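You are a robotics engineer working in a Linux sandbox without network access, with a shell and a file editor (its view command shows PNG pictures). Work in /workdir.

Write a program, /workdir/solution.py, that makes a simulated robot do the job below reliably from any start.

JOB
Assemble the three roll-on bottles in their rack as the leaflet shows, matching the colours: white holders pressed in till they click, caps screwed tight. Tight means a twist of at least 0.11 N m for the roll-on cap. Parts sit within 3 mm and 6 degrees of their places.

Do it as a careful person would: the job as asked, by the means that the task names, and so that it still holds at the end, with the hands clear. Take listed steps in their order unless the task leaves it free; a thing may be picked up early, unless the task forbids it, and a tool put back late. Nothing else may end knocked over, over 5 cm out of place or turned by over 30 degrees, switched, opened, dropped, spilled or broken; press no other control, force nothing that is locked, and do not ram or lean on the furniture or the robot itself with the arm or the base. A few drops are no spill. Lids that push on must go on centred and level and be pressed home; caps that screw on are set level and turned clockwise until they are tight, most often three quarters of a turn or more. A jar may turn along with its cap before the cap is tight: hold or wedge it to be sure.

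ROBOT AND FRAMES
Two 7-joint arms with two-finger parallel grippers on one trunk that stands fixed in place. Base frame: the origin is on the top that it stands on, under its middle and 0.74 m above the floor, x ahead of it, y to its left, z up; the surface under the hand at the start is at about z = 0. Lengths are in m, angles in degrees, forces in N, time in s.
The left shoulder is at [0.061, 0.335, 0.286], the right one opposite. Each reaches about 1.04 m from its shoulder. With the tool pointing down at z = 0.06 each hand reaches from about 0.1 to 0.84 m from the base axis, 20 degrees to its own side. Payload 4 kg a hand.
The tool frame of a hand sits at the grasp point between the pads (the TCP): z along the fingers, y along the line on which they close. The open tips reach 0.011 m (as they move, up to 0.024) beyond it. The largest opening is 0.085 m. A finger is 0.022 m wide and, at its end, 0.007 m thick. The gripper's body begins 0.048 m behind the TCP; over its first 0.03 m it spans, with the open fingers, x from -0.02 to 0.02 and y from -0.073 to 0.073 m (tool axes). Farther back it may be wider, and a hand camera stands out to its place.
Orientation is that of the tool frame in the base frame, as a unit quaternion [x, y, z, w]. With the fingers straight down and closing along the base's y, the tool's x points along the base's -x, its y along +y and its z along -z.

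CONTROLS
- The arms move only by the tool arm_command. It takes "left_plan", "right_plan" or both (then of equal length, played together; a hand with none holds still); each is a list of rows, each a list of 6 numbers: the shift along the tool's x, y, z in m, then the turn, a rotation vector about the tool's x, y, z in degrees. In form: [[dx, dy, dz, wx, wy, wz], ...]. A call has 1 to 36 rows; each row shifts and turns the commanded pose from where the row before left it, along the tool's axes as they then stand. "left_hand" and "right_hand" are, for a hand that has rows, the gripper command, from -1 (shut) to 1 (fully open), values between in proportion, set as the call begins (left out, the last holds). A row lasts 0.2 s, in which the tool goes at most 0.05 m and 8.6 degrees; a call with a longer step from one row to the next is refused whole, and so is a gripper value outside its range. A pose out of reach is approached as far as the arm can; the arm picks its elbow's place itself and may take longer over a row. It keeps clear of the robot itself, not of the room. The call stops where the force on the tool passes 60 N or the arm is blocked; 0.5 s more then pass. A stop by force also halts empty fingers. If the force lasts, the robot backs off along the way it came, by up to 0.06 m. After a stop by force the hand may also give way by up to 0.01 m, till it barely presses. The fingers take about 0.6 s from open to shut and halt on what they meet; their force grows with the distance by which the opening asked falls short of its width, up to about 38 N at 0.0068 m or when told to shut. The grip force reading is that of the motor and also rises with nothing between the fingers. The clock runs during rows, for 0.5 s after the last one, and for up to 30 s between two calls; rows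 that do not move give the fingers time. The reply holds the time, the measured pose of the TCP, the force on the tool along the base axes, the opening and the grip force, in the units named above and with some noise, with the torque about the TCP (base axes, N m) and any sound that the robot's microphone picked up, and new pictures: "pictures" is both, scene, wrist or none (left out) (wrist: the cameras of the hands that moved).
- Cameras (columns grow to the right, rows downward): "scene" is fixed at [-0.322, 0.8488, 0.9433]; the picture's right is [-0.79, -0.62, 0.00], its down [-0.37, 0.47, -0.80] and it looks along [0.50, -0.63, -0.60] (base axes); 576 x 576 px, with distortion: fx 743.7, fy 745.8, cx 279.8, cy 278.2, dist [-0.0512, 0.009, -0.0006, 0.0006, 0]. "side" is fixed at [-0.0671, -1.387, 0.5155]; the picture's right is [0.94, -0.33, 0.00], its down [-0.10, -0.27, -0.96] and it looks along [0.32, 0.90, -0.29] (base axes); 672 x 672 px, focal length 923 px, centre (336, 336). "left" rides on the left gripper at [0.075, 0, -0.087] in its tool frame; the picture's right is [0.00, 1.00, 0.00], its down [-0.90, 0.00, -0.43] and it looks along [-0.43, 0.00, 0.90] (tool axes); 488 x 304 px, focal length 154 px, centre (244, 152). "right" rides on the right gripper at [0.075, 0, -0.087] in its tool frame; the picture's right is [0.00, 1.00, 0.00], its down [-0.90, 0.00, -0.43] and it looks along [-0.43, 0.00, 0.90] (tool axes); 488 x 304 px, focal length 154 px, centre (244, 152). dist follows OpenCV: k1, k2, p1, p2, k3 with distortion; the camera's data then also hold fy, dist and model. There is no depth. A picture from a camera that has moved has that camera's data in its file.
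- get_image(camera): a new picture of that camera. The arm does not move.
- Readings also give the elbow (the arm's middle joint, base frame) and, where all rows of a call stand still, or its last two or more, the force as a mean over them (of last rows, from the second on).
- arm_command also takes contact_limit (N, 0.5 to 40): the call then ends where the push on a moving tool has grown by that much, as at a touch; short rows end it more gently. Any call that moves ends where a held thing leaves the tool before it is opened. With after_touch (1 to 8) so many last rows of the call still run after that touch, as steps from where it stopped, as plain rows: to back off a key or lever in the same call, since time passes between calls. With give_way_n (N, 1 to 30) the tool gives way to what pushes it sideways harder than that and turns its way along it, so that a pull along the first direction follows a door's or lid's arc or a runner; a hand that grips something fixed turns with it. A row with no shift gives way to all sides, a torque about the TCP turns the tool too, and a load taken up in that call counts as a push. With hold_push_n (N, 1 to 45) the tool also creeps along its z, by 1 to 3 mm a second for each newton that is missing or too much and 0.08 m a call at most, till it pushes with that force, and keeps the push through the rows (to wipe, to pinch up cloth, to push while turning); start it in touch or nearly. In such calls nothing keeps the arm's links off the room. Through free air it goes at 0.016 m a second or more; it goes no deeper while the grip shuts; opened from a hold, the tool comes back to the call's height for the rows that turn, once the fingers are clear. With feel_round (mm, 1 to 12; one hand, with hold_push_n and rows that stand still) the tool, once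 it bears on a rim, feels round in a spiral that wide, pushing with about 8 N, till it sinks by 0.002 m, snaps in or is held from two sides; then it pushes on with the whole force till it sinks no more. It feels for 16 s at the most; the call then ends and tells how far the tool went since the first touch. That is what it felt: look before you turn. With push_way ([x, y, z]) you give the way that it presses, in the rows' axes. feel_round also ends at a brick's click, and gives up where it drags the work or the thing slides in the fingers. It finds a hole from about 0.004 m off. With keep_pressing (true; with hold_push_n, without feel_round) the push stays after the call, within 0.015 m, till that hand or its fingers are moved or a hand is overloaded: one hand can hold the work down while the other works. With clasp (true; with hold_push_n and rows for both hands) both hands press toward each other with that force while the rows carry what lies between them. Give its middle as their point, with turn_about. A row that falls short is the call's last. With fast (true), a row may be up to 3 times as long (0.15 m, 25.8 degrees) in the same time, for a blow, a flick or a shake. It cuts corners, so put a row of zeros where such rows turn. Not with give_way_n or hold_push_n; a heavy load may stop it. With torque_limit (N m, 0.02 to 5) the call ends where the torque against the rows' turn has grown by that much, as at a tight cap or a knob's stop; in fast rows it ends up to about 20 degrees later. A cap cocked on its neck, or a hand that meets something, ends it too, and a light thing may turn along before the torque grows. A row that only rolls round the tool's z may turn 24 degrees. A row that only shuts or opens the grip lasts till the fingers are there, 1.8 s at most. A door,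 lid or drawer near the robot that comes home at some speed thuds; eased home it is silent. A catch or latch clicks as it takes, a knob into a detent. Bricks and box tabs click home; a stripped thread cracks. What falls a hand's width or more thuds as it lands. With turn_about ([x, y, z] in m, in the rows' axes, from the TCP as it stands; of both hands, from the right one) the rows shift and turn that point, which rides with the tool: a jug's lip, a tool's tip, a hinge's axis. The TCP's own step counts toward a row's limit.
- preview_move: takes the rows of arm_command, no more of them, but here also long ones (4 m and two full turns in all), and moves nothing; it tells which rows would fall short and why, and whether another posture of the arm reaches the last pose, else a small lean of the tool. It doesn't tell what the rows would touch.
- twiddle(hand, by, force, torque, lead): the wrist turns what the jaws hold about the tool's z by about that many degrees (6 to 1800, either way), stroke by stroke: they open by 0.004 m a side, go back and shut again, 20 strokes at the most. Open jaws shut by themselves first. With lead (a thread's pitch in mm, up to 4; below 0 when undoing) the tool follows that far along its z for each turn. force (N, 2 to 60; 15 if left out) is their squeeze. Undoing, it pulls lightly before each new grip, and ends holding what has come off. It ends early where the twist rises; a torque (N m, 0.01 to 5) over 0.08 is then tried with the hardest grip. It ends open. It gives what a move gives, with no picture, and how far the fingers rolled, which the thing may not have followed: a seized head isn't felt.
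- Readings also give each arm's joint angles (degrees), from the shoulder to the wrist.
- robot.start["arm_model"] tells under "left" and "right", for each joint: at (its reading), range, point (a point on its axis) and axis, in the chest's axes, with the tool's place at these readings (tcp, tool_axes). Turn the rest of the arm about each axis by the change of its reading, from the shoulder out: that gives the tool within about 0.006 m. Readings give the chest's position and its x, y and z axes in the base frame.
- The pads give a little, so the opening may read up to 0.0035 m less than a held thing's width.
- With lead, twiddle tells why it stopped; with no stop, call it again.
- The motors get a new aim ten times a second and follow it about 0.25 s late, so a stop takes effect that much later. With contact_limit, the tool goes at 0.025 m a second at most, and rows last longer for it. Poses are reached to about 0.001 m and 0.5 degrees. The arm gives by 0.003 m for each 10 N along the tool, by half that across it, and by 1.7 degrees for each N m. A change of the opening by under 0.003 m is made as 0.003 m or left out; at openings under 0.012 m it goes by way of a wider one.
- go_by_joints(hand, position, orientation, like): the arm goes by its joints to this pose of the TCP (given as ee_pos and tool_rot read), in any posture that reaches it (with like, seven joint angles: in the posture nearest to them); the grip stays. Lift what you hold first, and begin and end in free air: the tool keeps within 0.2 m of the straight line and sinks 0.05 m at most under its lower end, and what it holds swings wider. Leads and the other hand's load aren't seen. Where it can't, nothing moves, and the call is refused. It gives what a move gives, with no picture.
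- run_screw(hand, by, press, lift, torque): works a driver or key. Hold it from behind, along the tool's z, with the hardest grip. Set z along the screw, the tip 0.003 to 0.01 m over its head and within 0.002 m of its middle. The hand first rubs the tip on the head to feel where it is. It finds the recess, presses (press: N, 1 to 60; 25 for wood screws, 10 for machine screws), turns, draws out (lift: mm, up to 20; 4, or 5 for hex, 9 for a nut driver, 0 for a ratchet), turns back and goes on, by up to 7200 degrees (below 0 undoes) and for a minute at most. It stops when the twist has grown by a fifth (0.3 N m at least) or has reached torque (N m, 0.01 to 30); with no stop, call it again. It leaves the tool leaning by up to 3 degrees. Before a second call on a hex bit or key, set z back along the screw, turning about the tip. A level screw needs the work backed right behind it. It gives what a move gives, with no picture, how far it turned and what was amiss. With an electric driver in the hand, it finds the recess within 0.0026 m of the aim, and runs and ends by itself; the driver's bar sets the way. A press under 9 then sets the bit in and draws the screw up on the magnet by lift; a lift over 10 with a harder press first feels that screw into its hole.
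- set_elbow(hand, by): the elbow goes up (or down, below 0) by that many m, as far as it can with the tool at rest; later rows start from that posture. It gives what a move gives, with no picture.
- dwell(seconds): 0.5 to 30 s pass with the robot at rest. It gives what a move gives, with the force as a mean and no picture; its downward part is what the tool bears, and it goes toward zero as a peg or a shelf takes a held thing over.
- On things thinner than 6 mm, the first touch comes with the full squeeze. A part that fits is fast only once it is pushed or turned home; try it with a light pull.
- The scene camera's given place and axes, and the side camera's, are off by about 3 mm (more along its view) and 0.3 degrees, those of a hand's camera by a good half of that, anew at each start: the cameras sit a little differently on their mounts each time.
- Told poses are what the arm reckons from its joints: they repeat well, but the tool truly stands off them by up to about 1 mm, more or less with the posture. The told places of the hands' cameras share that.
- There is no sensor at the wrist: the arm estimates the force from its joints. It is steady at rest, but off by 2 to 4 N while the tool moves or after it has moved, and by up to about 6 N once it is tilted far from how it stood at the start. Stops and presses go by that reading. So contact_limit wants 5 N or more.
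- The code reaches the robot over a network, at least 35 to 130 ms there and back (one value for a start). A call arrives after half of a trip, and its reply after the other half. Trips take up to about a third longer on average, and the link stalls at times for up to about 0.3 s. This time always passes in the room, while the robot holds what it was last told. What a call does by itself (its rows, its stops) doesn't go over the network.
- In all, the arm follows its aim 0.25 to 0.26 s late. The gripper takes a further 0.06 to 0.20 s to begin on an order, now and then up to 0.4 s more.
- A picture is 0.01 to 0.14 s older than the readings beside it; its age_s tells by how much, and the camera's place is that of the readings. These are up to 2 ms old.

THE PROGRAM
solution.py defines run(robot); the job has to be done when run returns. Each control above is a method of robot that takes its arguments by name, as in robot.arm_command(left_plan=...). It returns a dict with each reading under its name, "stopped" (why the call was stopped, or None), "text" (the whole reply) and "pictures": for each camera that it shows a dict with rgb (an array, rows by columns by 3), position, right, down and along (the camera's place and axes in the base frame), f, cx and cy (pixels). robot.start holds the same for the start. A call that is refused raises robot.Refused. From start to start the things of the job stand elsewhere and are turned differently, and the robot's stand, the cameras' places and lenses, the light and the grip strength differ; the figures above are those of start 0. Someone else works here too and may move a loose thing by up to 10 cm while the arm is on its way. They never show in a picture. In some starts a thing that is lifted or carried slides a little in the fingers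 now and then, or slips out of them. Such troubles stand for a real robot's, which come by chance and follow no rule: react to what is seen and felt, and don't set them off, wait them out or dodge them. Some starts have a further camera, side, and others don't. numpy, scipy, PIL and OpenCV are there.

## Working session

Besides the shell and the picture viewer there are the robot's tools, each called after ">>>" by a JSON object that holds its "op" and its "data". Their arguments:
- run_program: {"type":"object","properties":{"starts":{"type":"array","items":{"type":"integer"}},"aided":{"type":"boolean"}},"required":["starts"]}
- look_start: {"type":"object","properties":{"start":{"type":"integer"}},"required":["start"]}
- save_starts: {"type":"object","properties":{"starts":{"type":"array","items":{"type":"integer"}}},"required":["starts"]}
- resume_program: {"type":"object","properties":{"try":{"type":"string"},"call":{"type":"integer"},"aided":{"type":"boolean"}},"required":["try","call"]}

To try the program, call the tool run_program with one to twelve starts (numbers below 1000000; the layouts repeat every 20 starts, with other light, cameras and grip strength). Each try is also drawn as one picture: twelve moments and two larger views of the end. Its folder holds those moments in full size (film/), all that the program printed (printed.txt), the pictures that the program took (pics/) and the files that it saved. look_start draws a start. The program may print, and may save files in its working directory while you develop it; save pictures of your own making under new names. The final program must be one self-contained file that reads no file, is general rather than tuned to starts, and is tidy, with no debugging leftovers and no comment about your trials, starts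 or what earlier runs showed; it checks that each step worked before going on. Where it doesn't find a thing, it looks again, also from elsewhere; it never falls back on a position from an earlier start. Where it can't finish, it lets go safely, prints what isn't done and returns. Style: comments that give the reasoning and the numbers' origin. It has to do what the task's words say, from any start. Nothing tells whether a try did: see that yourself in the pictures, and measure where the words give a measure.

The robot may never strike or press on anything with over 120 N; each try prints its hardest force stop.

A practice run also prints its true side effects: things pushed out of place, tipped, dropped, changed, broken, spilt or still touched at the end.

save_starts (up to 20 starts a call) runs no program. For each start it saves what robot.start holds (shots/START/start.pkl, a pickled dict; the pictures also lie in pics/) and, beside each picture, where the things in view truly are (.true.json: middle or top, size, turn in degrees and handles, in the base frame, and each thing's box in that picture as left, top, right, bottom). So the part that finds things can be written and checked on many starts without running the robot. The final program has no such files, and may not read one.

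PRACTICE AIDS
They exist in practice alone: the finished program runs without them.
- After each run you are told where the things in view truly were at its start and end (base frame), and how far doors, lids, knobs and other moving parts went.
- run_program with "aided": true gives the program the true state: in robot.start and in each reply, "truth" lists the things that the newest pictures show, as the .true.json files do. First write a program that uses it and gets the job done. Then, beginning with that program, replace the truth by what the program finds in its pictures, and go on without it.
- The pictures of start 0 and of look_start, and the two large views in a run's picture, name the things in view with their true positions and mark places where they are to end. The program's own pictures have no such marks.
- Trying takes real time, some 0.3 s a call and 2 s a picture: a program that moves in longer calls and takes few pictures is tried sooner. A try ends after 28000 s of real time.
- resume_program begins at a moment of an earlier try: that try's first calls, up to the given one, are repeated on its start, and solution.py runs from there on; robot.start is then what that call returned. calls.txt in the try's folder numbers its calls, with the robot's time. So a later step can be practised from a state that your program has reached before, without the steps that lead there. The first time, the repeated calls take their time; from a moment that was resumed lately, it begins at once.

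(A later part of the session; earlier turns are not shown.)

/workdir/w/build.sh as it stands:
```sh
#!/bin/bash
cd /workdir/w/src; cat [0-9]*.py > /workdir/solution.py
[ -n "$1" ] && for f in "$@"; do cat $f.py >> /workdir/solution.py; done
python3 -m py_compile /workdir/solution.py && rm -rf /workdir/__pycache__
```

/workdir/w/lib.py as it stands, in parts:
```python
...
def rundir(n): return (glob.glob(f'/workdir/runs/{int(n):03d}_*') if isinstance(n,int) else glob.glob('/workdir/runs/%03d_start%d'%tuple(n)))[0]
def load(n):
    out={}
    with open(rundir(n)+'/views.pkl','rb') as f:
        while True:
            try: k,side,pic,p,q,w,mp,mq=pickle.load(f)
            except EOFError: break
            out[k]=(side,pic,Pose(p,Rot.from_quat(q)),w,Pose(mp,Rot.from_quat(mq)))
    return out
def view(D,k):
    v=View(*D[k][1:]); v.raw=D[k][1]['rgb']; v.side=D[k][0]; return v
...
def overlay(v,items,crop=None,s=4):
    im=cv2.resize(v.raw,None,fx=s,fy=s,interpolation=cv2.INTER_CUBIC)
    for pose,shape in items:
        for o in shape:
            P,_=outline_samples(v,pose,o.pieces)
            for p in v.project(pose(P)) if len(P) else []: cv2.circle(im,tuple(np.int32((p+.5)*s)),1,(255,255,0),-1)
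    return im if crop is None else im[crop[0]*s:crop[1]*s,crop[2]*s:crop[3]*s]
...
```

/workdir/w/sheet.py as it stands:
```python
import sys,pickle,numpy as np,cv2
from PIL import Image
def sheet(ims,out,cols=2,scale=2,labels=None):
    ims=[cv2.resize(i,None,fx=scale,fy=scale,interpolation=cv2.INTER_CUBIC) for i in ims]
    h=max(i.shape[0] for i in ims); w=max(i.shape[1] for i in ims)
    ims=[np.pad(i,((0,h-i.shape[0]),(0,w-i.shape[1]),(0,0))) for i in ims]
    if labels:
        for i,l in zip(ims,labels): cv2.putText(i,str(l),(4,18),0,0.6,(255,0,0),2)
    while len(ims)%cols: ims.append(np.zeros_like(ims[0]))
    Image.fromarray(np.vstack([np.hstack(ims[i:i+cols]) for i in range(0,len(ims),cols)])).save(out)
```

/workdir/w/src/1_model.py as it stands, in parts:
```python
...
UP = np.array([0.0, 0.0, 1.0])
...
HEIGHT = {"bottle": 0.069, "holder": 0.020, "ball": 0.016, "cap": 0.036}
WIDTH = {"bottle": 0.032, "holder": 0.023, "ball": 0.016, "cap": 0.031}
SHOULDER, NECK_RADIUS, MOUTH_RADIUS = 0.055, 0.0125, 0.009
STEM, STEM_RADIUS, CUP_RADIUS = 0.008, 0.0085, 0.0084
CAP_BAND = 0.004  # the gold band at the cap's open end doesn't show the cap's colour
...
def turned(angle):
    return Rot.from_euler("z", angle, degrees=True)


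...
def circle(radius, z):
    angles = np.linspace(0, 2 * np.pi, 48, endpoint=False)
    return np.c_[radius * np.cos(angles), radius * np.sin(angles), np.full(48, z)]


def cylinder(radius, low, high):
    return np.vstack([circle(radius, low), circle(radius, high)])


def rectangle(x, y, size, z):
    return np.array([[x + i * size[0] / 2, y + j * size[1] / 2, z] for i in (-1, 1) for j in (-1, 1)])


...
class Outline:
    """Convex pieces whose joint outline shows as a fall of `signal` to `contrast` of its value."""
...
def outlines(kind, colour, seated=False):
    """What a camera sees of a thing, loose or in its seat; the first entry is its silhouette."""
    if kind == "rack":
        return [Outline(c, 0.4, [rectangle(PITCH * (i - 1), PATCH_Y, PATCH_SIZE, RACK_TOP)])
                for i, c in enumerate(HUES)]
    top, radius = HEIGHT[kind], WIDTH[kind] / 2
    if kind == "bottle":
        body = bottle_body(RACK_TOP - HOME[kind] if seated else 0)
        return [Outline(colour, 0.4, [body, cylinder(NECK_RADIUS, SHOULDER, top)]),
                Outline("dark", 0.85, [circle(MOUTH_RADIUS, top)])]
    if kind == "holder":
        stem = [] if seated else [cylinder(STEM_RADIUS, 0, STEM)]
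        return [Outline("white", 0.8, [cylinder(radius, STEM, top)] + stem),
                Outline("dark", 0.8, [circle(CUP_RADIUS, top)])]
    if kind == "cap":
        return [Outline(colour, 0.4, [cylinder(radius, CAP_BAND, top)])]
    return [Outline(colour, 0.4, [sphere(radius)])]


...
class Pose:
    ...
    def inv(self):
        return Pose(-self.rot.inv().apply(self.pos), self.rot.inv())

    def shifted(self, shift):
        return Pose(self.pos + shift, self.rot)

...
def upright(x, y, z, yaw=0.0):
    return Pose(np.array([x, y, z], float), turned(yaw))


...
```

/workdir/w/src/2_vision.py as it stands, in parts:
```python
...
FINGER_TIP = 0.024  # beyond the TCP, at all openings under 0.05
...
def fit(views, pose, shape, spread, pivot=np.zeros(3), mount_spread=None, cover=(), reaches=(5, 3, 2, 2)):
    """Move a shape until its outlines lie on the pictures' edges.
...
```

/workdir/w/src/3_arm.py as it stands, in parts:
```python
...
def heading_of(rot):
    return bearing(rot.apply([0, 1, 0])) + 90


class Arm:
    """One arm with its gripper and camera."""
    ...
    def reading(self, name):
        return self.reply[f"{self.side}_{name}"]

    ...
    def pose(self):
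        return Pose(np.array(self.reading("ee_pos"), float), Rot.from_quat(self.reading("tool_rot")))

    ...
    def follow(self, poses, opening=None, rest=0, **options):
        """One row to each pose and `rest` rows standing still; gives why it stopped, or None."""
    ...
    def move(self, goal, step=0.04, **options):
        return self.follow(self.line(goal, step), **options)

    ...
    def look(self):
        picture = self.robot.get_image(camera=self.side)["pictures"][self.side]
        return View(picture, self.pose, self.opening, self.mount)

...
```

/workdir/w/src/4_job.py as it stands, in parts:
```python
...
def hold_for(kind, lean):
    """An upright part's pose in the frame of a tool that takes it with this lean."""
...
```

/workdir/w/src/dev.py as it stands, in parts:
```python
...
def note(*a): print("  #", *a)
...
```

View /workdir/w/z.png

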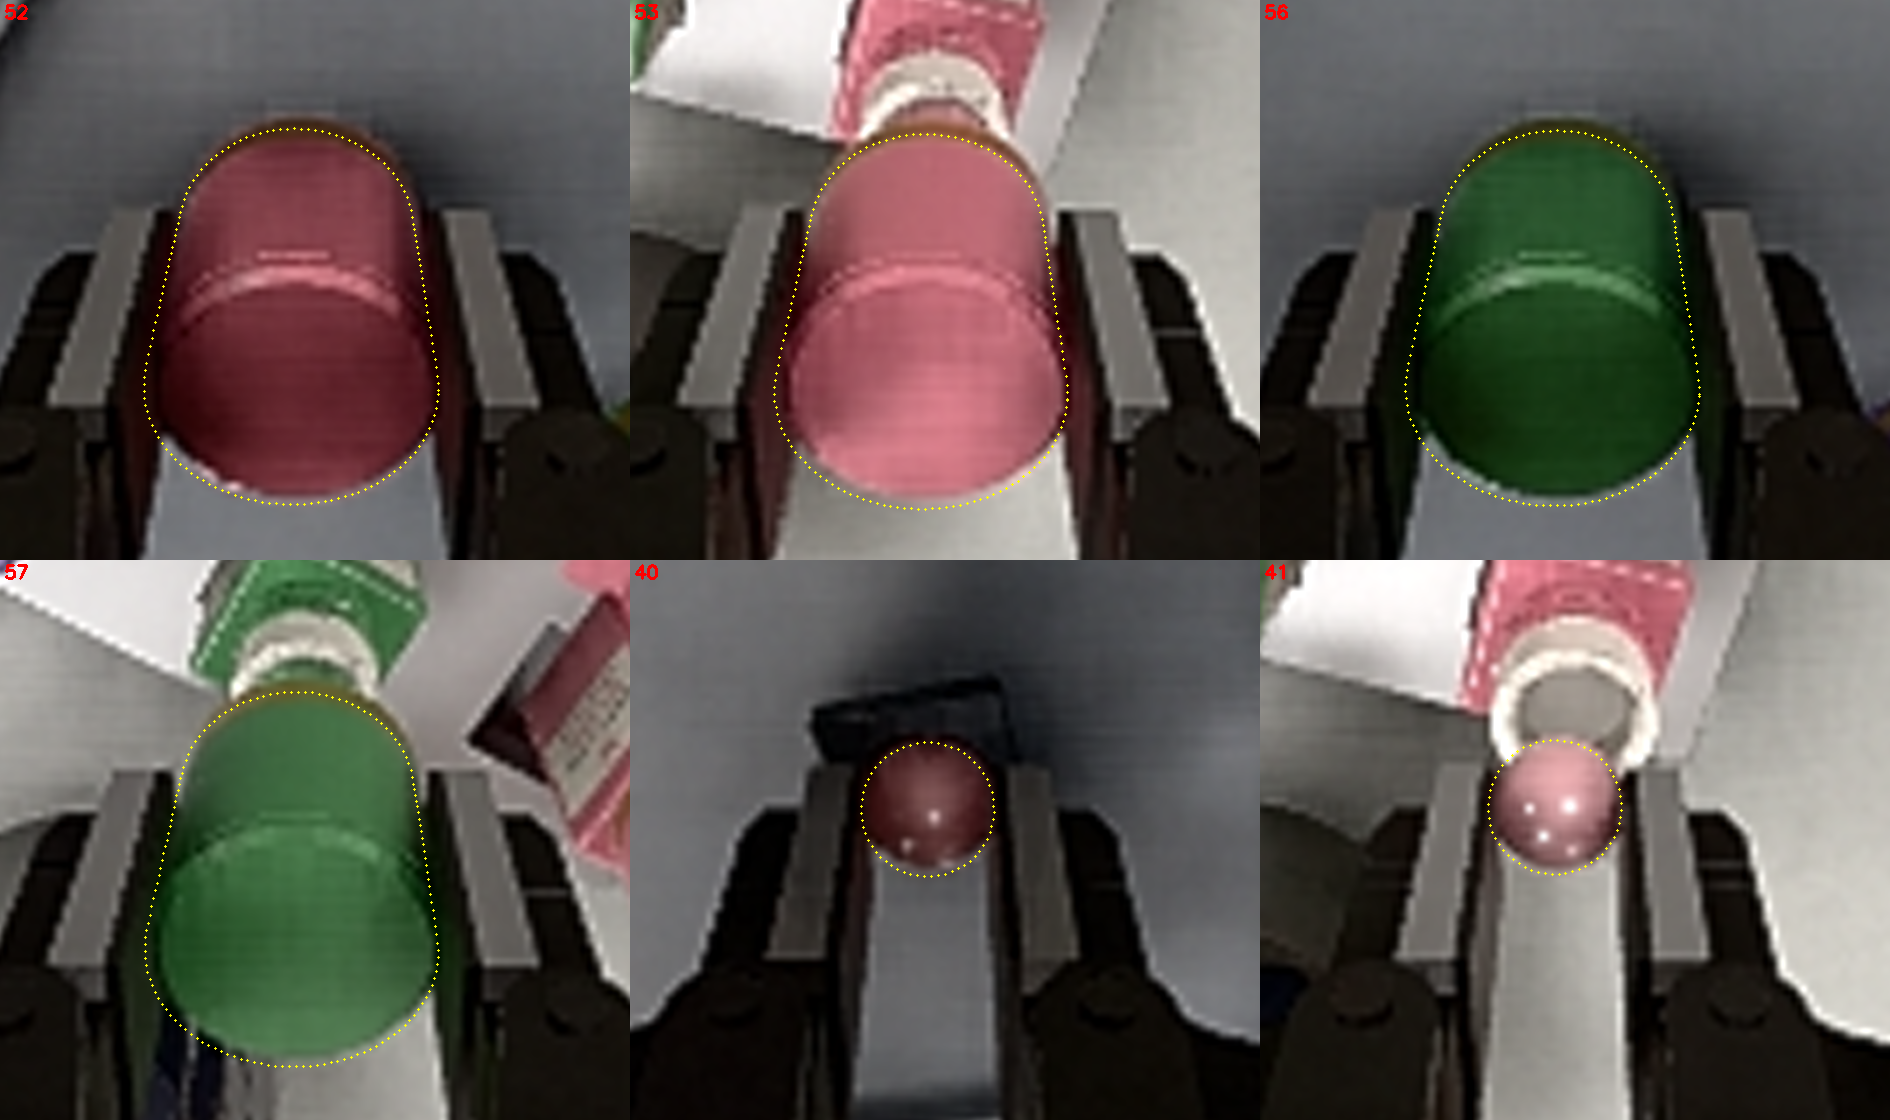

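```bash
cd /workdir/w; f=/workdir/runs/012_start1/printed.txt; grep -B1 "lined up" $f | grep -v "^--" | cut -c1-110 | head -12; for t in $(grep -B1 "lined up" $f | grep "^      " | awk '{print $1}'); do grep " $t s" /workdir/runs/012_start1/calls.txt; done; cat > src/exp.py <<'E'
def run(robot):
    A = Arm(robot, "left")
    if A.opening > 0.06: A = Arm(robot, "right")
    base = A.pose
    bottle = A.opening > 0.028
    depth = 0.02 if bottle else 0.012
    for dx, dy, yaw in ((0, 0, 0), (1, 0, 0), (-1, 0, 0), (0, 1, 0), (0, -1, 0), (1.5, 0, 0), (-1.5, 0, 0), (2.5, 0, 0), (0, -2.5, 0)) + (((0, 0, 3), (0, 0, -3)) if bottle else ()):
        p = Pose(base.pos + np.array([dx, dy, 0]) / 1000, turned(yaw) * base.rot)
        A.move(p.shifted(UP * 0.004)); A.move(p, rest=1)
        A.move(p.shifted(-UP * depth), contact_limit=7)
        note("probe", dx, dy, yaw, (A.pose.pos - base.pos) * 1000, A.reading("force"))
        A.move(p.shifted(UP * 0.001))
    p = base.shifted([0.002, -0.0015, 0])
    A.move(p.shifted(UP * 0.004)); A.move(p, rest=1)
    A.move(p.shifted(-UP * depth), contact_limit=7)
    A.follow([], rest=3, hold_push_n=10 if bottle else 28, feel_round=4)
    note("felt", (A.pose.pos - base.pos) * 1000, A.reply["text"][-300:], [k for k in A.reply if not k.startswith(("left", "right"))])
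    A.look()
E
./build.sh dev exp
```

```text
      92.4 l [110.3 -96.3  92.4] h-20.9 l0.2 w32.0 g30.2 F[0.2, -0.8, -0.5] T0.13 q[ 79  33  -6 107   5  40 -6
  # lined up [ 0.3777  0.5282 -0.0954]
      115.7 l [132.9 -35.1  92.6] h-20.5 l0.1 w32.0 g30.3 F[0.1, 0.3, -0.5] T0.06 q[ 74  28  -7 118   5  35 -6
  # lined up [0.1302 0.0075 0.2998]
      142.4 l [156.3  26.4  93.2] h249.0 l0.3 w32.0 g30.2 F[0.3, -0.3, -1.8] T-0.03 q[ 60  24 -16 127  13  31 
  # lined up [0.0737 0.0248 0.4007]
      165.2 l [109.1 -96.7 116.5] h-20.6 l0.2 w22.8 g30.4 F[0.4, 0.1, -0.1] T0.07 q[ 73  31 -14 106  10  45 -7
  # lined up [ 0.153   0.0061 -0.2003]
      187.7 l [134.9 -36.3 116.6] h-21.0 l5.1 w22.8 g29.9 F[1.5, -0.2, 0.4] T0.01 q[ 63  27 -16 113   4  44 -6
  # lined up [ 0.1813 -0.312   0.1076]
      210.5 l [156.6  26.7 117.4] h-21.0 l0.2 w22.4 g30.1 F[1.5, -0.7, 0.2] T0.07 q[ 59  20 -17 125  10  36 -6
  # lined up [-0.1002  0.2687 -0.2003]
47 92.4 s arm_command
62 115.7 s arm_command
78 142.4 s arm_command
93 165.2 s arm_command
109 187.7 s arm_command
125 210.5 s arm_command
146 237.6 s arm_command
163 256.9 s arm_command
178 275.6 s arm_command
193 294.0 s arm_command
250 396.6 s arm_command
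305 496.5 s arm_command
```

>>> {"op": "resume_program", "data": {"try": "012_start1", "call": 47, "aided": true}}

```text
start 1: the program ran to its end; ended at 155 s after 49 calls; force stops 0; side effects: roller pink is still touched; picture: runs/014_start1/film.png
truly, at the start (base frame, m): capping rack middle [0.14, -0.039, 0.015], turned 69.0 degrees; roll-on bottle middle [0.422, 0.405, 0.04], turned -96.0 degrees; roller ball middle [0.244, -0.375, 0.013], turned -87.0 degrees; roll-on bottle middle [0.415, 0.333, 0.04], turned -96.0 degrees; roller ball middle [0.237, -0.231, 0.013], turned -87.0 degrees; roll-on bottle middle [0.43, 0.477, 0.04], turned -96.0 degrees; roller ball middle [0.24, -0.303, 0.013], turned -87.0 degrees; ball holder middle [0.311, 0.489, 0.015], turned -96.0 degrees; roll-on cap middle [0.356, -0.225, 0.023], turned -87.0 degrees; ball holder middle [0.303, 0.418, 0.015], turned -96.0 degrees; roll-on cap middle [0.36, -0.296, 0.023], turned -87.0 degrees; ball holder middle [0.295, 0.346, 0.015], turned -96.0 degrees; roll-on cap middle [0.364, -0.368, 0.023], turned -87.0 degrees; roll-on leaflet middle [0.56, -0.33, 0.133], turned -90.0 degrees; second roll-on tray middle [0.3, -0.3, 0.006], turned -87.0 degrees; first roll-on tray middle [0.363, 0.411, 0.006], turned -96.0 degrees
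truly, at the end (base frame, m): capping rack middle [0.138, -0.037, 0.015], turned 67.0 degrees; roll-on bottle middle [0.105, -0.095, 0.045], turned 156.0 degrees; roller ball middle [0.244, -0.375, 0.013], turned -87.0 degrees; roll-on bottle middle [0.415, 0.333, 0.04], turned -96.0 degrees; roller ball middle [0.237, -0.231, 0.013], turned -87.0 degrees; roll-on bottle middle [0.43, 0.477, 0.04], turned -96.0 degrees; roller ball middle [0.24, -0.303, 0.013], turned -87.0 degrees; ball holder middle [0.311, 0.489, 0.015], turned -96.0 degrees; roll-on cap middle [0.356, -0.225, 0.023], turned -87.0 degrees; ball holder middle [0.303, 0.418, 0.015], turned -96.0 degrees; roll-on cap middle [0.36, -0.296, 0.023], turned -87.0 degrees; ball holder middle [0.295, 0.346, 0.015], turned -96.0 degrees; roll-on cap middle [0.364, -0.368, 0.023], turned -87.0 degrees; second roll-on tray middle [0.3, -0.3, 0.006], turned -87.0 degrees; roll-on leaflet middle [0.56, -0.33, 0.133], turned -90.0 degrees
] h-21.1 l0.3 w32.0 g30.3 F[0.2, -1.7, -2.3] T0.13 q[ 79  33  -6 107   4  40 -66] 
      127.6 l [110.  -96.   96.2] h-17.9 l0.2 w32.0 g30.4 F[0.9, -1.6, -1.0] T0.09 q[ 80  32  -5 107   4  41 -69] 
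      128.5 l [110.2 -95.9  92.1] h-17.9 l0.2 w32.0 g29.7 F[1.1, -0.2, -0.2] T0.08 q[ 80  32  -5 107   4  40 -69] 
      129.7 l [110.4 -97.5  87.2] h-17.9 l0.2 w32.0 g30.8 F[0.0, 0.6, -0.4] T0.06 q[ 80  33  -4 107   4  40 -69] stopped in row 1 (left hand): the force on the tool changed by as much as was asked; the commanded pose now lies on the row's line, as far along as the tool got
  # probe 0 0 3 [ 0.1 -1.4 -5. ] [0.0, 0.6, -0.4]
      130.5 l [110.3 -94.7  92.8] h-17.5 l0.2 w32.0 g30.4 F[0.3, -0.5, -2.2] T0.02 q[ 80  32  -4 108   4  40 -69] 
      131.2 l [110.9 -95.8  96.9] h-23.5 l0.2 w32.0 g30.2 F[0.2, -0.5, -2.4] T-0.01 q[ 79  32  -6 107   5  41 -64] 
      132.2 l [110.  -95.   92.1] h-23.7 l0.1 w32.0 g30.8 F[1.1, 0.1, -0.4] T0.0 q[ 79  33  -6 107   5  40 -64] 
      133.3 l [110.1 -97.1  87. ] h-23.9 l0.6 w32.0 g29.9 F[-0.4, 0.2, 0.1] T0.12 q[ 79  33  -6 108   5  39 -64] stopped in row 1 (left hand): the force on the tool changed by as much as was asked; the commanded pose now lies on the row's line, as far along as the tool got
  # probe 0 0 -3 [-0.2 -1.  -5.2] [-0.4, 0.2, 0.1]
      134.1 l [110.2 -95.2  92.9] h-23.9 l0.4 w32.0 g30.0 F[-0.3, -0.8, -2.8] T0.01 q[ 79  33  -6 107   5  41 -64] 
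      134.8 l [112.1 -97.3  96.4] h-21.0 l0.5 w32.0 g29.7 F[0.0, 0.1, -2.2] T0.03 q[ 80  32  -5 107   5  41 -66] 
      135.8 l [112.4 -96.6  92.1] h-21.0 l0.4 w32.0 g30.0 F[0.5, 0.6, -0.9] T-0.02 q[ 80  33  -5 107   5  41 -67] 
      137.1 l [111.4 -97.1  71.9] h-21.0 l0.3 w32.0 g30.2 F[-2.0, -0.4, -0.9] T0.04 q[ 79  35  -5 108   5  37 -66] 
      154.5 l [106.3 -95.1  68.9] h-24.1 l0.4 w32.0 g30.4 F[0.1, -1.7, 7.3] T0.13 q[ 80  35  -5 109   6  36 -65] the left tool went since the first touch: [-0.0051, 0.0022, -0.0002]
  # felt [ -4.    1.  -23.3] 9.3, 107.1, 0.7, 78.0, 44.3]
right_elbow: [0.0229, -0.3419, 0.7051]
left joints allow a turn about the tool's z of: [300.0, -150.0]
the left tool went since the first touch: [-0.0051, 0.0022, -0.0002]
chest position: [-0.0, 0.0, 0.2858]
chest axes: [[1.0, 0.0, 0.0], [0.0, 1.0, 0.0], [0.0, 0.0, 1.0]] ['stopped', 'text', 't', 'the left tool went since the first touch', 'chest position', 'chest axes', 'truth', 'pictures']
  @ roll-on bottle [0.105, -0.095, 0.045] tool [-1.4  0.4 23.9] tilt 0 yaw 156.0
    [view 1 left]
```

>>> {"op": "resume_program", "data": {"try": "012_start1", "call": 93, "aided": true}}

```text
start 1: the program ran to its end; ended at 213 s after 41 calls; force stops 0; side effects: roller holder0 is still touched; picture: runs/015_start1/film.png
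truly, at the start (base frame, m): capping rack middle [0.14, -0.039, 0.015], turned 69.0 degrees; roll-on bottle middle [0.422, 0.405, 0.04], turned -96.0 degrees; roller ball middle [0.244, -0.375, 0.013], turned -87.0 degrees; roll-on bottle middle [0.415, 0.333, 0.04], turned -96.0 degrees; roller ball middle [0.237, -0.231, 0.013], turned -87.0 degrees; roll-on bottle middle [0.43, 0.477, 0.04], turned -96.0 degrees; roller ball middle [0.24, -0.303, 0.013], turned -87.0 degrees; ball holder middle [0.311, 0.489, 0.015], turned -96.0 degrees; roll-on cap middle [0.356, -0.225, 0.023], turned -87.0 degrees; ball holder middle [0.303, 0.418, 0.015], turned -96.0 degrees; roll-on cap middle [0.36, -0.296, 0.023], turned -87.0 degrees; ball holder middle [0.295, 0.346, 0.015], turned -96.0 degrees; roll-on cap middle [0.364, -0.368, 0.023], turned -87.0 degrees; roll-on leaflet middle [0.56, -0.33, 0.133], turned -90.0 degrees; second roll-on tray middle [0.3, -0.3, 0.006], turned -87.0 degrees; first roll-on tray middle [0.363, 0.411, 0.006], turned -96.0 degrees
truly, at the end (base frame, m): capping rack middle [0.14, -0.039, 0.015], turned 69.0 degrees; roll-on bottle middle [0.11, -0.097, 0.045], turned 159.0 degrees; roller ball middle [0.244, -0.375, 0.013], turned -87.0 degrees; roll-on bottle middle [0.132, -0.035, 0.045], turned 159.0 degrees; roller ball middle [0.237, -0.231, 0.013], turned -87.0 degrees; roll-on bottle middle [0.156, 0.026, 0.045], turned 69.0 degrees; roller ball middle [0.24, -0.303, 0.013], turned -87.0 degrees; ball holder middle [0.11, -0.097, 0.081], turned -147.0 degrees; roll-on cap middle [0.356, -0.225, 0.023], turned -87.0 degrees; ball holder middle [0.303, 0.418, 0.015], turned -96.0 degrees; roll-on cap middle [0.36, -0.296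, 0.023], turned -87.0 degrees; ball holder middle [0.295, 0.346, 0.015], turned -96.0 degrees; roll-on cap middle [0.364, -0.368, 0.023], turned -87.0 degrees; second roll-on tray middle [0.3, -0.3, 0.006], turned -87.0 degrees; roll-on leaflet middle [0.56, -0.33, 0.133], turned -90.0 degrees
 h-20.6 l0.3 w22.8 g30.5 F[0.6, -0.4, -1.4] T0.03 q[ 74  31 -13 106  10  44 -71] stopped in row 1 (left hand): the force on the tool changed by as much as was asked; the commanded pose now lies on the row's line, as far along as the tool got
  # probe 2.5 0 0 [ 2.2 -0.1 -5.5] [0.6, -0.4, -1.4]
      195.1 l [111.9 -96.4 117. ] h-20.6 l0.3 w22.8 g31.0 F[-0.9, 0.9, -3.3] T0.06 q[ 73  31 -14 106   9  45 -71] 
      195.8 l [108.9 -98.5 120.3] h-20.6 l0.1 w22.8 g30.5 F[0.6, 0.4, -2.9] T0.03 q[ 74  31 -13 105   9  46 -72] 
      196.8 l [109.  -98.9 116.3] h-20.6 l0.6 w22.8 g30.4 F[1.1, 0.3, -0.5] T0.08 q[ 74  31 -14 105   9  44 -71] 
      197.9 l [109.  -98.9 110.4] h-20.6 l0.7 w22.8 g30.6 F[0.2, -0.2, 0.3] T-0.04 q[ 74  31 -13 106  10  43 -71] stopped in row 1 (left hand): the force on the tool changed by as much as was asked; the commanded pose now lies on the row's line, as far along as the tool got
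  # probe 0 -2.5 0 [-0.1 -2.3 -6.1] [0.2, -0.2, 0.3]
      198.7 l [109.3 -99.5 118. ] h-20.6 l0.2 w22.8 g30.3 F[-0.3, 0.5, -2.4] T-0.19 q[ 74  31 -13 105   9  45 -72] 
      199.4 l [111.1 -98.4 120.1] h-20.6 l0.3 w22.8 g30.6 F[-1.1, 0.0, -1.6] T-0.07 q[ 74  31 -14 105   9  45 -71] 
      200.4 l [111.  -98.2 116.9] h-20.6 l0.3 w22.8 g30.2 F[0.3, 0.0, -0.5] T-0.04 q[ 74  31 -13 105   9  45 -71] 
      201.6 l [111.1 -97.5 110.7] h-20.6 l0.2 w22.8 g30.6 F[-0.2, -0.4, 0.3] T0.15 q[ 74  32 -13 106  10  44 -71] stopped in row 1 (left hand): the force on the tool changed by as much as was asked; the commanded pose now lies on the row's line, as far along as the tool got
      212.7 l [110.  -97.  103.5] h-20.4 l1.2 w22.8 g30.5 F[-0.5, 0.2, -0.3] T-0.05 q[ 74  32 -13 107  10  41 -72] the left tool went since the first touch: [-0.001, 0.0009, -0.007] | heard: snap | stopped in row 3 (left hand): it sank and bears again, or is held from two sides; the commanded pose is now the measured one
  # felt [  0.9  -0.4 -13. ]  left tool went since the first touch: [-0.001, 0.0009, -0.007]
chest position: [-0.0, 0.0, 0.2858]
chest axes: [[1.0, 0.0, 0.0], [0.0, 1.0, 0.0], [0.0, 0.0, 1.0]]
heard: snap
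stopped in row 3 (left hand): it sank and bears again, or is held from two sides; the commanded pose is now the measured one ['stopped', 'text', 't', 'the left tool went since the first touch', 'chest position', 'chest axes', 'heard', 'stopped in row 3 (left hand)', 'truth', 'pictures']
  @ ball holder [0.11, -0.097, 0.081] tool [-0.2 -0.4 22.5] tilt 0 yaw -147.0
    [view 1 left]
```

```bash
grep -h "# probe\|# felt" /workdir/runs/014_start1/printed.txt /workdir/runs/015_start1/printed.txt | cut -c1-100; grep -B1 "# probe" /workdir/runs/014_start1/printed.txt | grep -c stopped
```

```text
  # probe 0 0 0 [  0.   -0.6 -19.1] [2.0, -1.2, 0.0]
  # probe 1 0 0 [  0.2  -0.8 -19.7] [-0.3, -2.0, 0.4]
  # probe -1 0 0 [ -0.3  -0.6 -19.9] [2.1, -1.5, -1.3]
  # probe 0 1 0 [ -0.1  -0.4 -19. ] [0.2, -2.2, 0.2]
  # probe 0 -1 0 [  0.   -1.4 -20.3] [-0.1, -0.8, -0.4]
  # probe 1.5 0 0 [  0.6  -0.7 -19.8] [-2.1, -2.6, -0.1]
  # probe -1.5 0 0 [ -0.4  -0.7 -19.6] [5.4, 0.3, -0.3]
  # probe 2.5 0 0 [  0.9  -0.7 -19.6] [-2.5, -0.5, 0.2]
  # probe 0 -2.5 0 [  0.2  -2.  -19.9] [1.7, 2.2, 0.1]
  # probe 0 0 3 [ 0.1 -1.4 -5. ] [0.0, 0.6, -0.4]
  # probe 0 0 -3 [-0.2 -1.  -5.2] [-0.4, 0.2, 0.1]
  # felt [ -4.    1.  -23.3] 9.3, 107.1, 0.7, 78.0, 44.3]
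  # probe 0 0 0 [ 0.5  0.2 -5.5] [-1.3, -1.3, -0.5]
  # probe 1 0 0 [ 0.5 -0.7 -6.7] [0.0, 0.4, 0.1]
  # probe -1 0 0 [-1.  -0.9 -6.4] [2.2, -1.5, 0.5]
  # probe 0 1 0 [ 0.2 -0.2 -6.3] [0.4, -0.5, 0.2]
  # probe 0 -1 0 [ 0.  -1.6 -6.1] [0.7, 0.5, -1.7]
  # probe 1.5 0 0 [ 1.  -0.4 -6.4] [-1.0, -0.9, 0.8]
  # probe -1.5 0 0 [-1.1 -0.3 -6.1] [2.6, -0.2, -0.6]
  # probe 2.5 0 0 [ 2.2 -0.1 -5.5] [0.6, -0.4, -1.4]
  # probe 0 -2.5 0 [-0.1 -2.3 -6.1] [0.2, -0.2, 0.3]
  # felt [  0.9  -0.4 -13. ]  left tool went since the first touch: [-0.001, 0.0009, -0.007]
2
```

```bash
cd /workdir/w
cat >> lib.py <<'E'
def truths(n):
    out={}
    with open(rundir(n)+'/truth.pkl','rb') as f:
        while True:
            try: k,T=pickle.load(f)
            except EOFError: break
            out[k]=T
    return out
NAMES={'roll-on bottle':'bottle','ball holder':'holder','roller ball':'ball','roll-on cap':'cap'}
def inhand(n):
    """(k, view, kind, colour, true pose, first) for each in-hand picture"""
    import re
    D=load(n); T=truths(n); out=[]; k=None; first=True
    for l in open(rundir(n)+'/printed.txt'):
        m=re.search(r'===== (\w+) (\w+)',l)
        if m: kind,col=m.groups(); first=True
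        m=re.search(r'\[view (\d+)',l)
        if m: k=int(m.group(1))
        if '# in hand' in l:
            v=view(D,k)
            c=[t for t in T[k] if NAMES.get(t['name'])==kind]
            t=min(c,key=lambda t:np.linalg.norm(np.array(t['centre'])-v.tool([0,0,.02])))
            p=np.array(t['centre'])-UP*HEIGHT[kind]/2
            out.append((k,v,kind,'white' if kind=='holder' else col,upright(*p,heading_of(v.tool.rot)),first)); first=False
    return out
E
cat > t3.py <<'E'
from lib import *
ims=[];lab=[]
A=inhand((12,1))+inhand((12,7))
pickle.dump(0,open('/dev/null','wb'))
sel=[a for a in A if a[2]=='holder'][:4]+[a for a in A if a[2]=='holder'][6:8]
for k,v,kind,c,pose,first in sel:
    ims.append(overlay(v,[(pose,outlines(kind,c))],(140,200,209,279),9)); lab.append(k)
sheet(ims,'/workdir/w/z.png',3,1,lab)
ims=[];lab=[]
sel=[a for a in A if a[2]=='bottle'][:4]+[a for a in A if a[2]=='bottle'][6:8]
for k,v,kind,c,pose,first in sel:
    ims.append(overlay(v,[(pose,outlines(kind,c))],(120,230,199,289),6)); lab.append(k)
sheet(ims,'/workdir/w/z2.png',3,1,lab)
E
python3 t3.py
```

```text
(no output)
```

View /workdir/w/z.png

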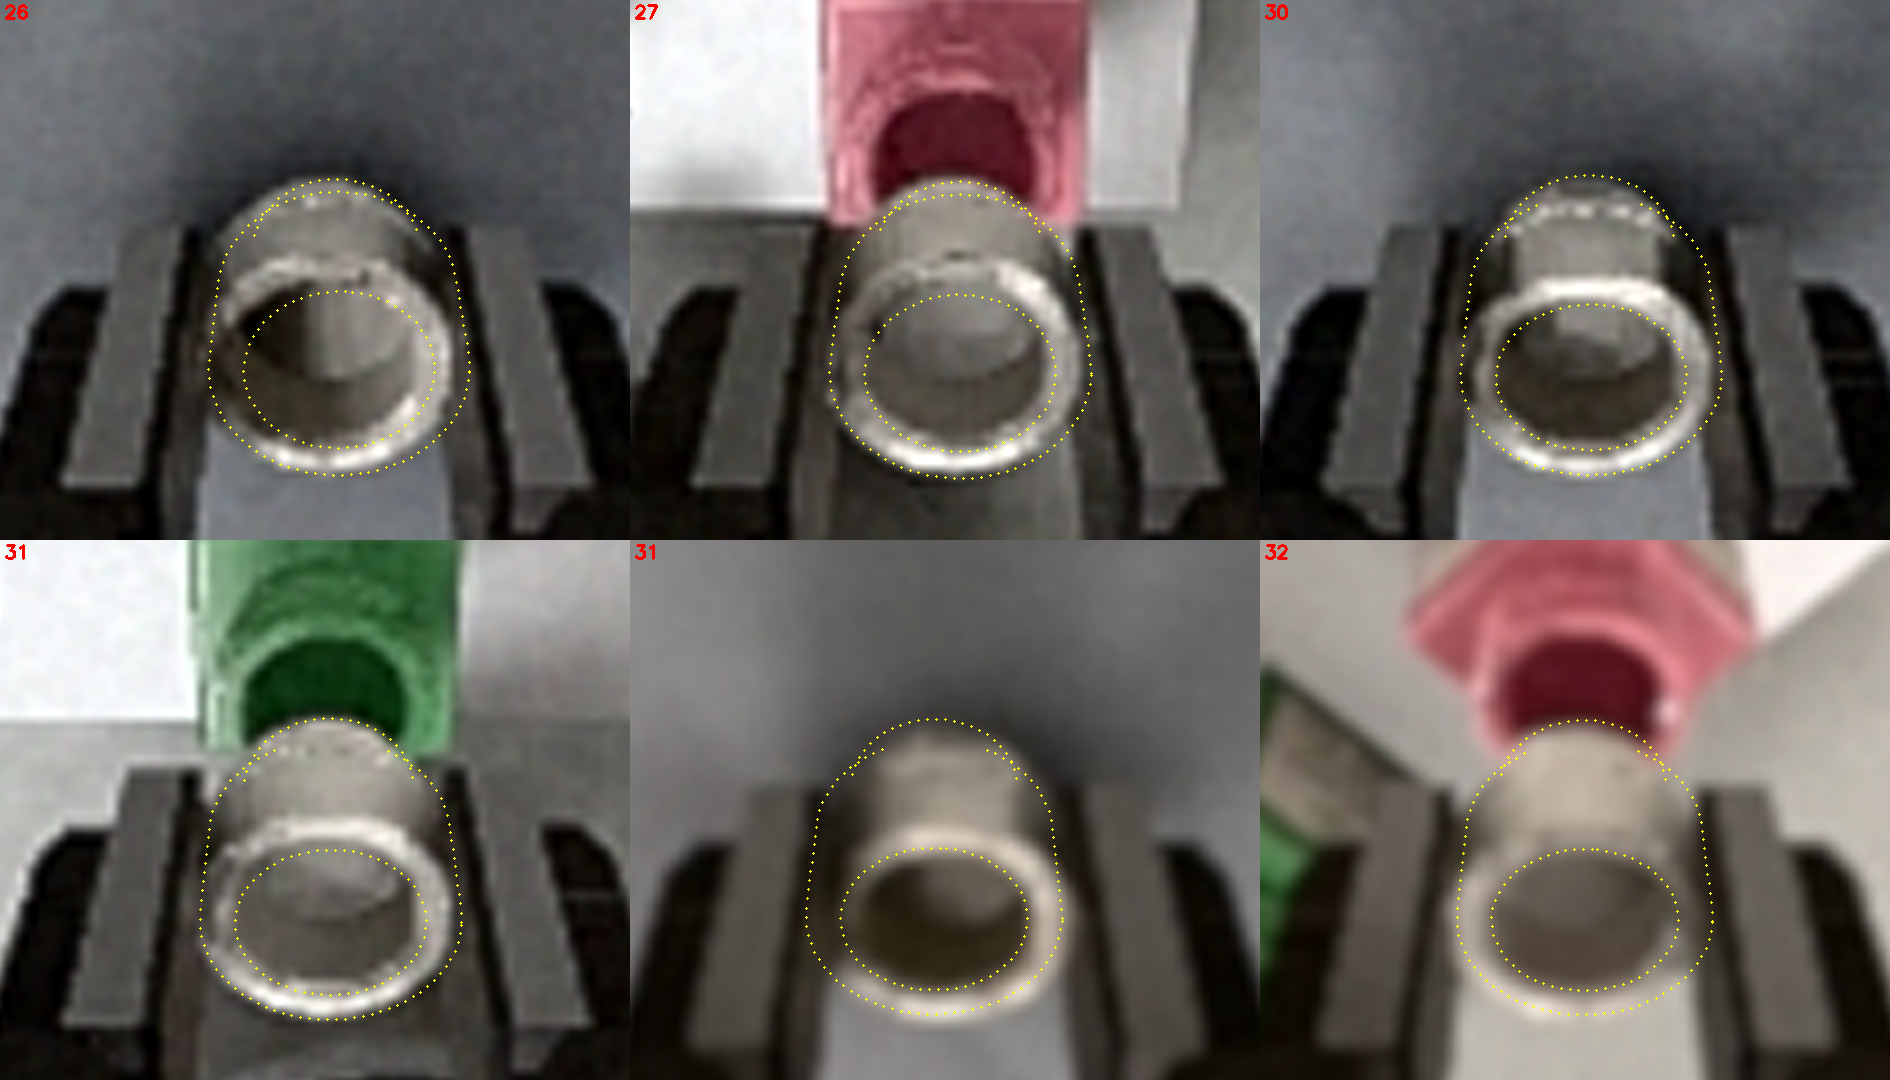

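View /workdir/w/z2.png

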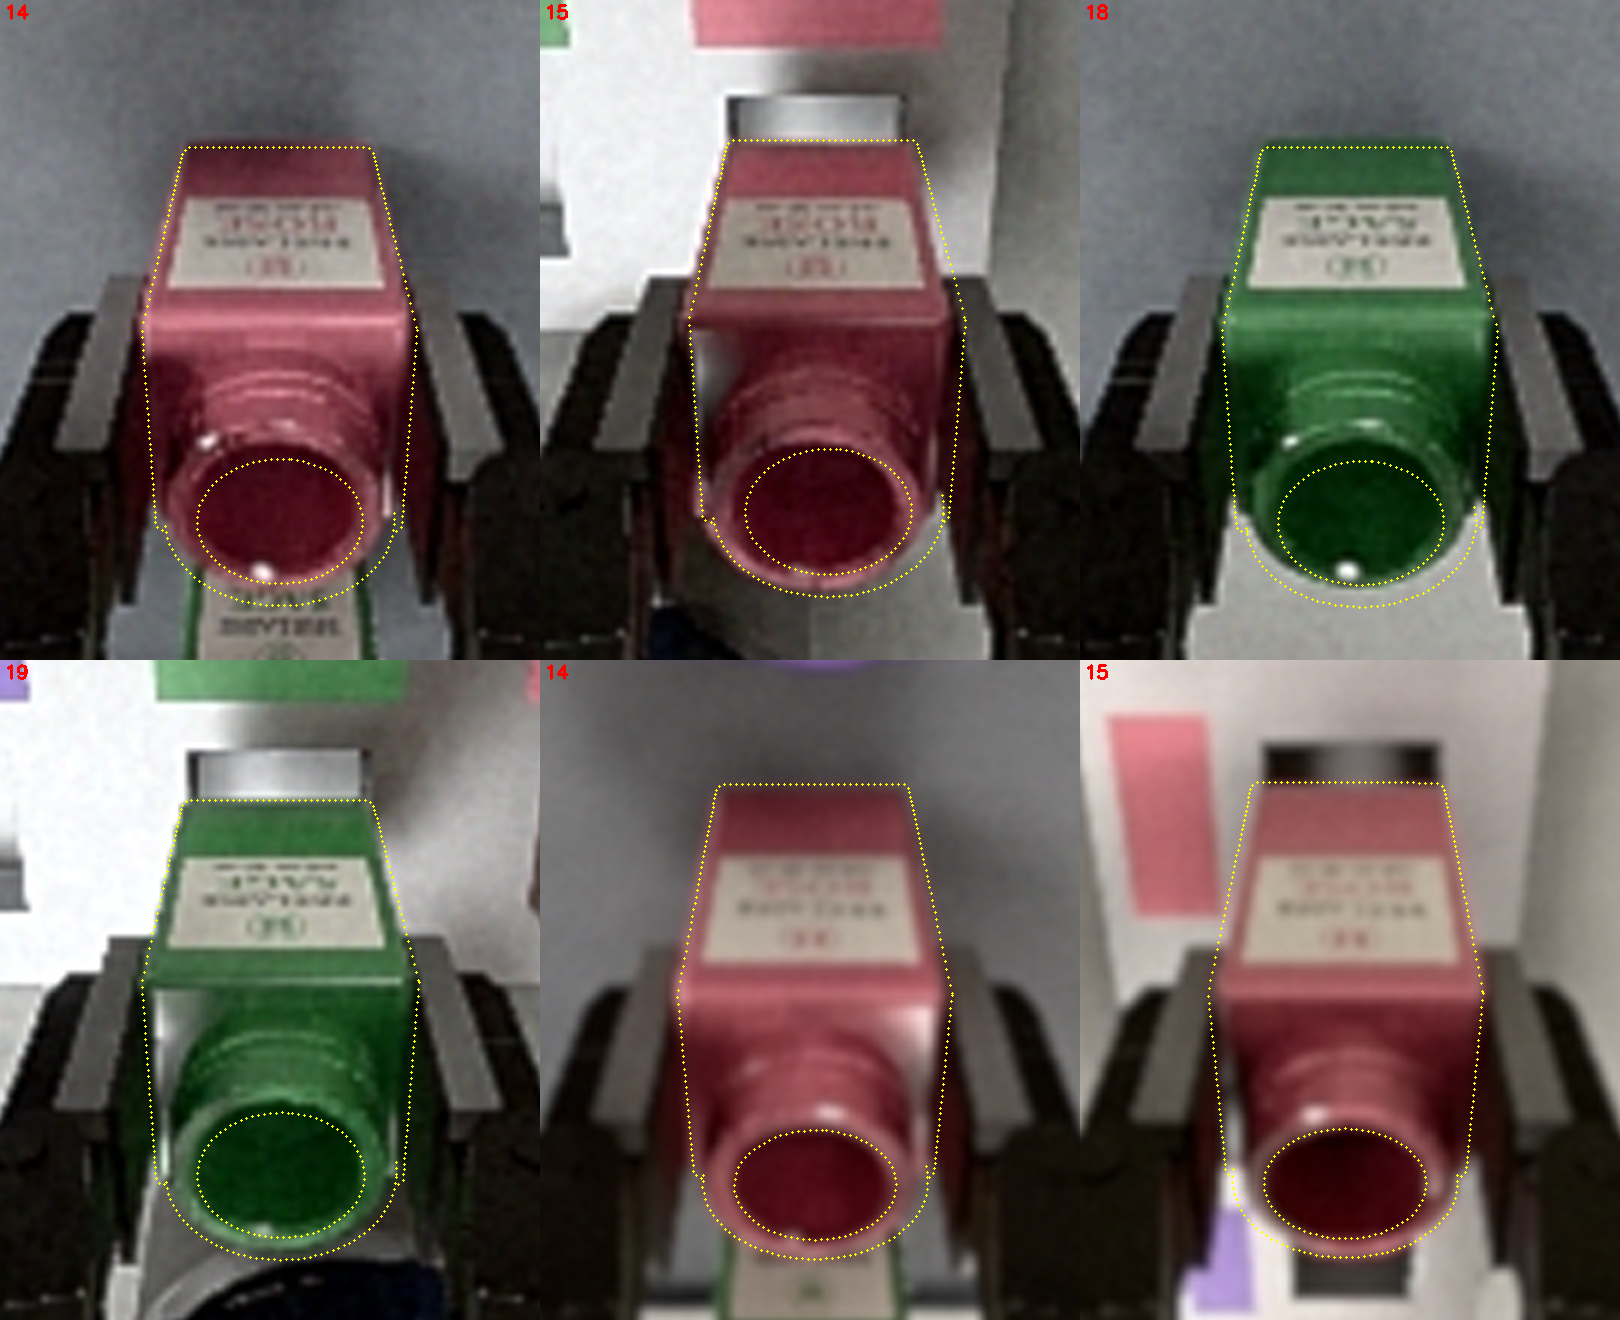

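```bash
cd /workdir/w; python3 - <<'E'
p='src/1_model.py'; s=open(p).read()
s=s.replace('''        return [Outline(colour, 0.4, [body, cylinder(NECK_RADIUS, SHOULDER, top)]),''','''        return [Outline(colour, 0.4, [body, rounded(NECK_RADIUS, SHOULDER, top, 0.001)]),''')
s=s.replace('''[cylinder(radius, STEM, top)] + stem''','''[rounded(radius, STEM, top, 0.0006)] + stem''')
s=s.replace('''[cylinder(radius, CAP_BAND, top)]''','''[rounded(radius, CAP_BAND, top, 0.002)]''')
s=s.replace('''def rectangle(''','''def rounded(radius, low, high, cut):
    """A cylinder whose upper edge is cut back."""
    return np.vstack([cylinder(radius, low, high - cut), circle(radius - cut, high)])


def rectangle(''')
s=s.replace("0.055, 0.0125, 0.009","0.055, 0.012, 0.009")
open(p,'w').write(s)
E
cat > t4.py <<'E'
from lib import *
A=inhand((12,1))+inhand((12,7))[:22]+inhand((11,1))
ref=None
for k,v,kind,c,pose,first in A:
    if first: held=v.tool.inv()*pose; held.pos[1]=0
    if kind=='ball':
        lev=hold_for('ball',0).rot; held=Pose(held(UP*.008)-lev.apply(UP*.008),lev)
    def meas(h):
        pivot=h.inv()([0,0,FINGER_TIP-.005])
        f=fit([v],v.tool*h,outlines(kind,c),[.004,.0005,0,0,0 if kind=='ball' else 6,0],pivot,reaches=(6,3,2,2))
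        now=v.tool.inv()*f.pose
        ends=np.array([[0,0,0],[0,0,HEIGHT[kind]]])
        return (now(ends)-held(ends))[:,0]*1000,f.share
    m,s=meas(held)
    if first: ref=m
    sl=[meas(held.shifted(d))[0]-m for d in ([.004,0,0],[-.004,0,0])]
    print(k,kind,c,first,m.round(1),round(s,2),'   diff',(m-ref).round(1) if not first else '', ' conv',np.round(sl,1).ravel())
E
python3 t4.py
```

```text
14 bottle pink True [0.8 2.1] 0.75    diff   conv [-0. -0.  0.  0.]
15 bottle pink False [-0.6 -0.3] 0.69    diff [-1.4 -2.4]  conv [ 0.  -0.   0.  -0.1]
18 bottle green True [1.1 2.6] 0.72    diff   conv [-0.  -0.1  0.   0.1]
19 bottle green False [-0.4 -0.1] 0.7    diff [-1.5 -2.7]  conv [ 0. -0.  0.  0.]
22 bottle violet True [0.8 2.1] 0.76    diff   conv [-0.  -0.1  0.   0.1]
23 bottle violet False [-0.8  1.1] 0.67    diff [-1.6 -1. ]  conv [-0.  -0.1  0.   0.1]
26 holder white True [-0.3  0.9] 0.74    diff   conv [-0.1 -0.2  0.1  0.1]
27 holder white False [-1.2 -0. ] 0.73    diff [-1.  -0.9]  conv [-0.1 -0.1  0.1  0.2]
30 holder white True [-1.3  0.3] 0.81    diff   conv [-0.5 -0.5  0.6  0.5]
31 holder white False [-1.6 -0.3] 0.77    diff [-0.3 -0.6]  conv [-0.3 -0.4  0.4  0.4]
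34 holder white True [-0.7  0.8] 0.73    diff   conv [-0.2 -0.2  0.1  0.2]
35 holder white False [-1.  -0.2] 0.72    diff [-0.3 -0.9]  conv [-0.1 -0.1  0.1  0.1]
40 ball pink True [1. 1.] 1.0    diff   conv [ 0.  0. -0. -0.]
41 ball pink False [0.6 0.6] 1.0    diff [-0.4 -0.4]  conv [ 0.  0. -0. -0.]
44 ball green True [-0.3 -0.3] 0.95    diff   conv [ 0.  0. -0. -0.]
45 ball green False [-0.1 -0.1] 1.0    diff [0.2 0.2]  conv [ 0.  0. -0. -0.]
48 ball violet True [0.3 0.3] 1.0    diff   conv [ 0.  0. -0. -0.]
49 ball violet False [1.6 1.6] 0.82    diff [1.3 1.3]  conv [ 0.   0.  -0.8 -0.8]
52 cap pink True [ 1.6 -2.8] 0.56    diff   conv [ 0.7  0.4 -0.7 -0.2]
53 cap pink False [ 0.5 -1. ] 0.64    diff [-1.1  1.9]  conv [ 0.4  0.  -0.4  0.2]
56 cap green True [-0.7 -0. ] 0.82    diff   conv [-0.  -0.1  0.1 -0. ]
57 cap green False [-0.9 -0.2] 0.77    diff [-0.2 -0.1]  conv [-0.  -0.1  0.1 -0. ]
60 cap violet True [-0.9 -0.7] 0.69    diff   conv [ 0.  -0.  -0.   0.1]
61 cap violet False [-2.  -0.7] 0.86    diff [-1.  0.]  conv [-0.  -0.2  0.1  0.1]
14 bottle pink True [-0.9 -0.4] 0.78    diff   conv [-0.  -0.5  0.1  0.6]
15 bottle pink False [-0.3  0.5] 0.69    diff [0.6 0.8]  conv [-0.1 -0.5  0.1  0.5]
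17 bottle pink False [-0.6 -0. ] 0.7    diff [0.2 0.3]  conv [-0.1 -0.5  0.2  0.4]
20 bottle green True [-0.8  0.5] 0.77    diff   conv [-0.3 -1.7  0.3  1.7]
21 bottle green False [-1.   1.5] 0.67    diff [-0.2  1. ]  conv [-0.3 -1.6  0.8  2. ]
25 bottle violet True [-1.1  0.2] 0.81    diff   conv [-0.1 -0.6  0.2  0.7]
26 bottle violet False [-0.5  2.1] 0.77    diff [0.6 1.9]  conv [-0.2 -0.7  0.4  0.8]
28 bottle violet False [-0.8  1.7] 0.78    diff [0.3 1.5]  conv [-0.3 -0.7  0.4  0.8]
31 holder white True [-2.1 -0.8] 0.71    diff   conv [-0.5 -0.5  0.6  0.5]
32 holder white False [-1.1 -0.7] 0.59    diff [1.  0.1]  conv [-0.2 -0.3  0.3  0.3]
35 holder white True [-2.3 -1.1] 0.63    diff   conv [-0.5 -0.4  0.4  0.4]
36 holder white False [-1.5 -1.2] 0.65    diff [ 0.7 -0. ]  conv [-0.2 -0.3  0.3  0.3]
38 holder white False [-1.3 -1.1] 0.64    diff [0.9 0.1]  conv [-0.2 -0.3  0.2  0.3]
41 holder white True [-1.8 -0.9] 0.77    diff   conv [-0.4 -0.4  0.4  0.4]
42 holder white False [0.8 1.2] 0.67    diff [2.6 2.1]  conv [-0.2 -0.3  0.2  0.3]
44 holder white False [0.7 1.1] 0.68    diff [2.5 2. ]  conv [-0.2 -0.3  0.2  0.3]
49 ball pink True [0.9 0.9] 0.9    diff   conv [ 0.2  0.2 -0.1 -0.1]
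50 ball pink False [0.2 0.2] 0.97    diff [-0.7 -0.7]  conv [ 0.  0. -0. -0.]
53 ball green True [1.4 1.4] 0.98    diff   conv [ 0.  0. -0. -0.]
54 ball green False [-0.2 -0.2] 0.9    diff [-1.5 -1.5]  conv [ 0.  0. -0. -0.]
57 ball violet True [0.8 0.8] 0.85    diff   conv [ 0.  0. -0. -0.]
58 ball violet False [-0.1 -0.1] 0.81    diff [-0.9 -0.9]  conv [ 0.  0. -0. -0.]
14 bottle pink True [0.7 1.3] 0.72    diff   conv [-0.  0.  0.  0.]
15 bottle pink False [-0.4  1.6] 0.74    diff [-1.   0.2]  conv [-0.  -0.1  0.1  0.1]
18 bottle green True [1.3 3. ] 0.76    diff   conv [-0.  -0.1  0.   0.1]
19 bottle green False [ 0. -0.] 0.67    diff [-1.2 -3. ]  conv [ 0.  0. -0. -0.]
22 bottle violet True [0.3 1.8] 0.76    diff   conv [-0.  -0.1 -0.   0. ]
23 bottle violet False [-2.1  0.1] 0.75    diff [-2.4 -1.7]  conv [ 0.  -0.1 -0.   0.1]
26 holder white True [-0.5  0.8] 0.72    diff   conv [-0.7 -0.5  0.6  0.4]
27 holder white False [-0.5  0.7] 0.69    diff [ 0.  -0.1]  conv [-0.3 -0.4  0.4  0.4]
30 holder white True [-0.3  0.9] 0.72    diff   conv [-0.1 -0.2  0.2  0.2]
31 holder white False [-0.5  0.2] 0.76    diff [-0.2 -0.7]  conv [-0.  -0.1  0.1  0.1]
34 holder white True [0.2 1.5] 0.77    diff   conv [-0.1 -0.2  0.1  0.2]
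35 holder white False [0.3 1. ] 0.72    diff [ 0.2 -0.5]  conv [-0.1 -0.1  0.1  0.1]
```

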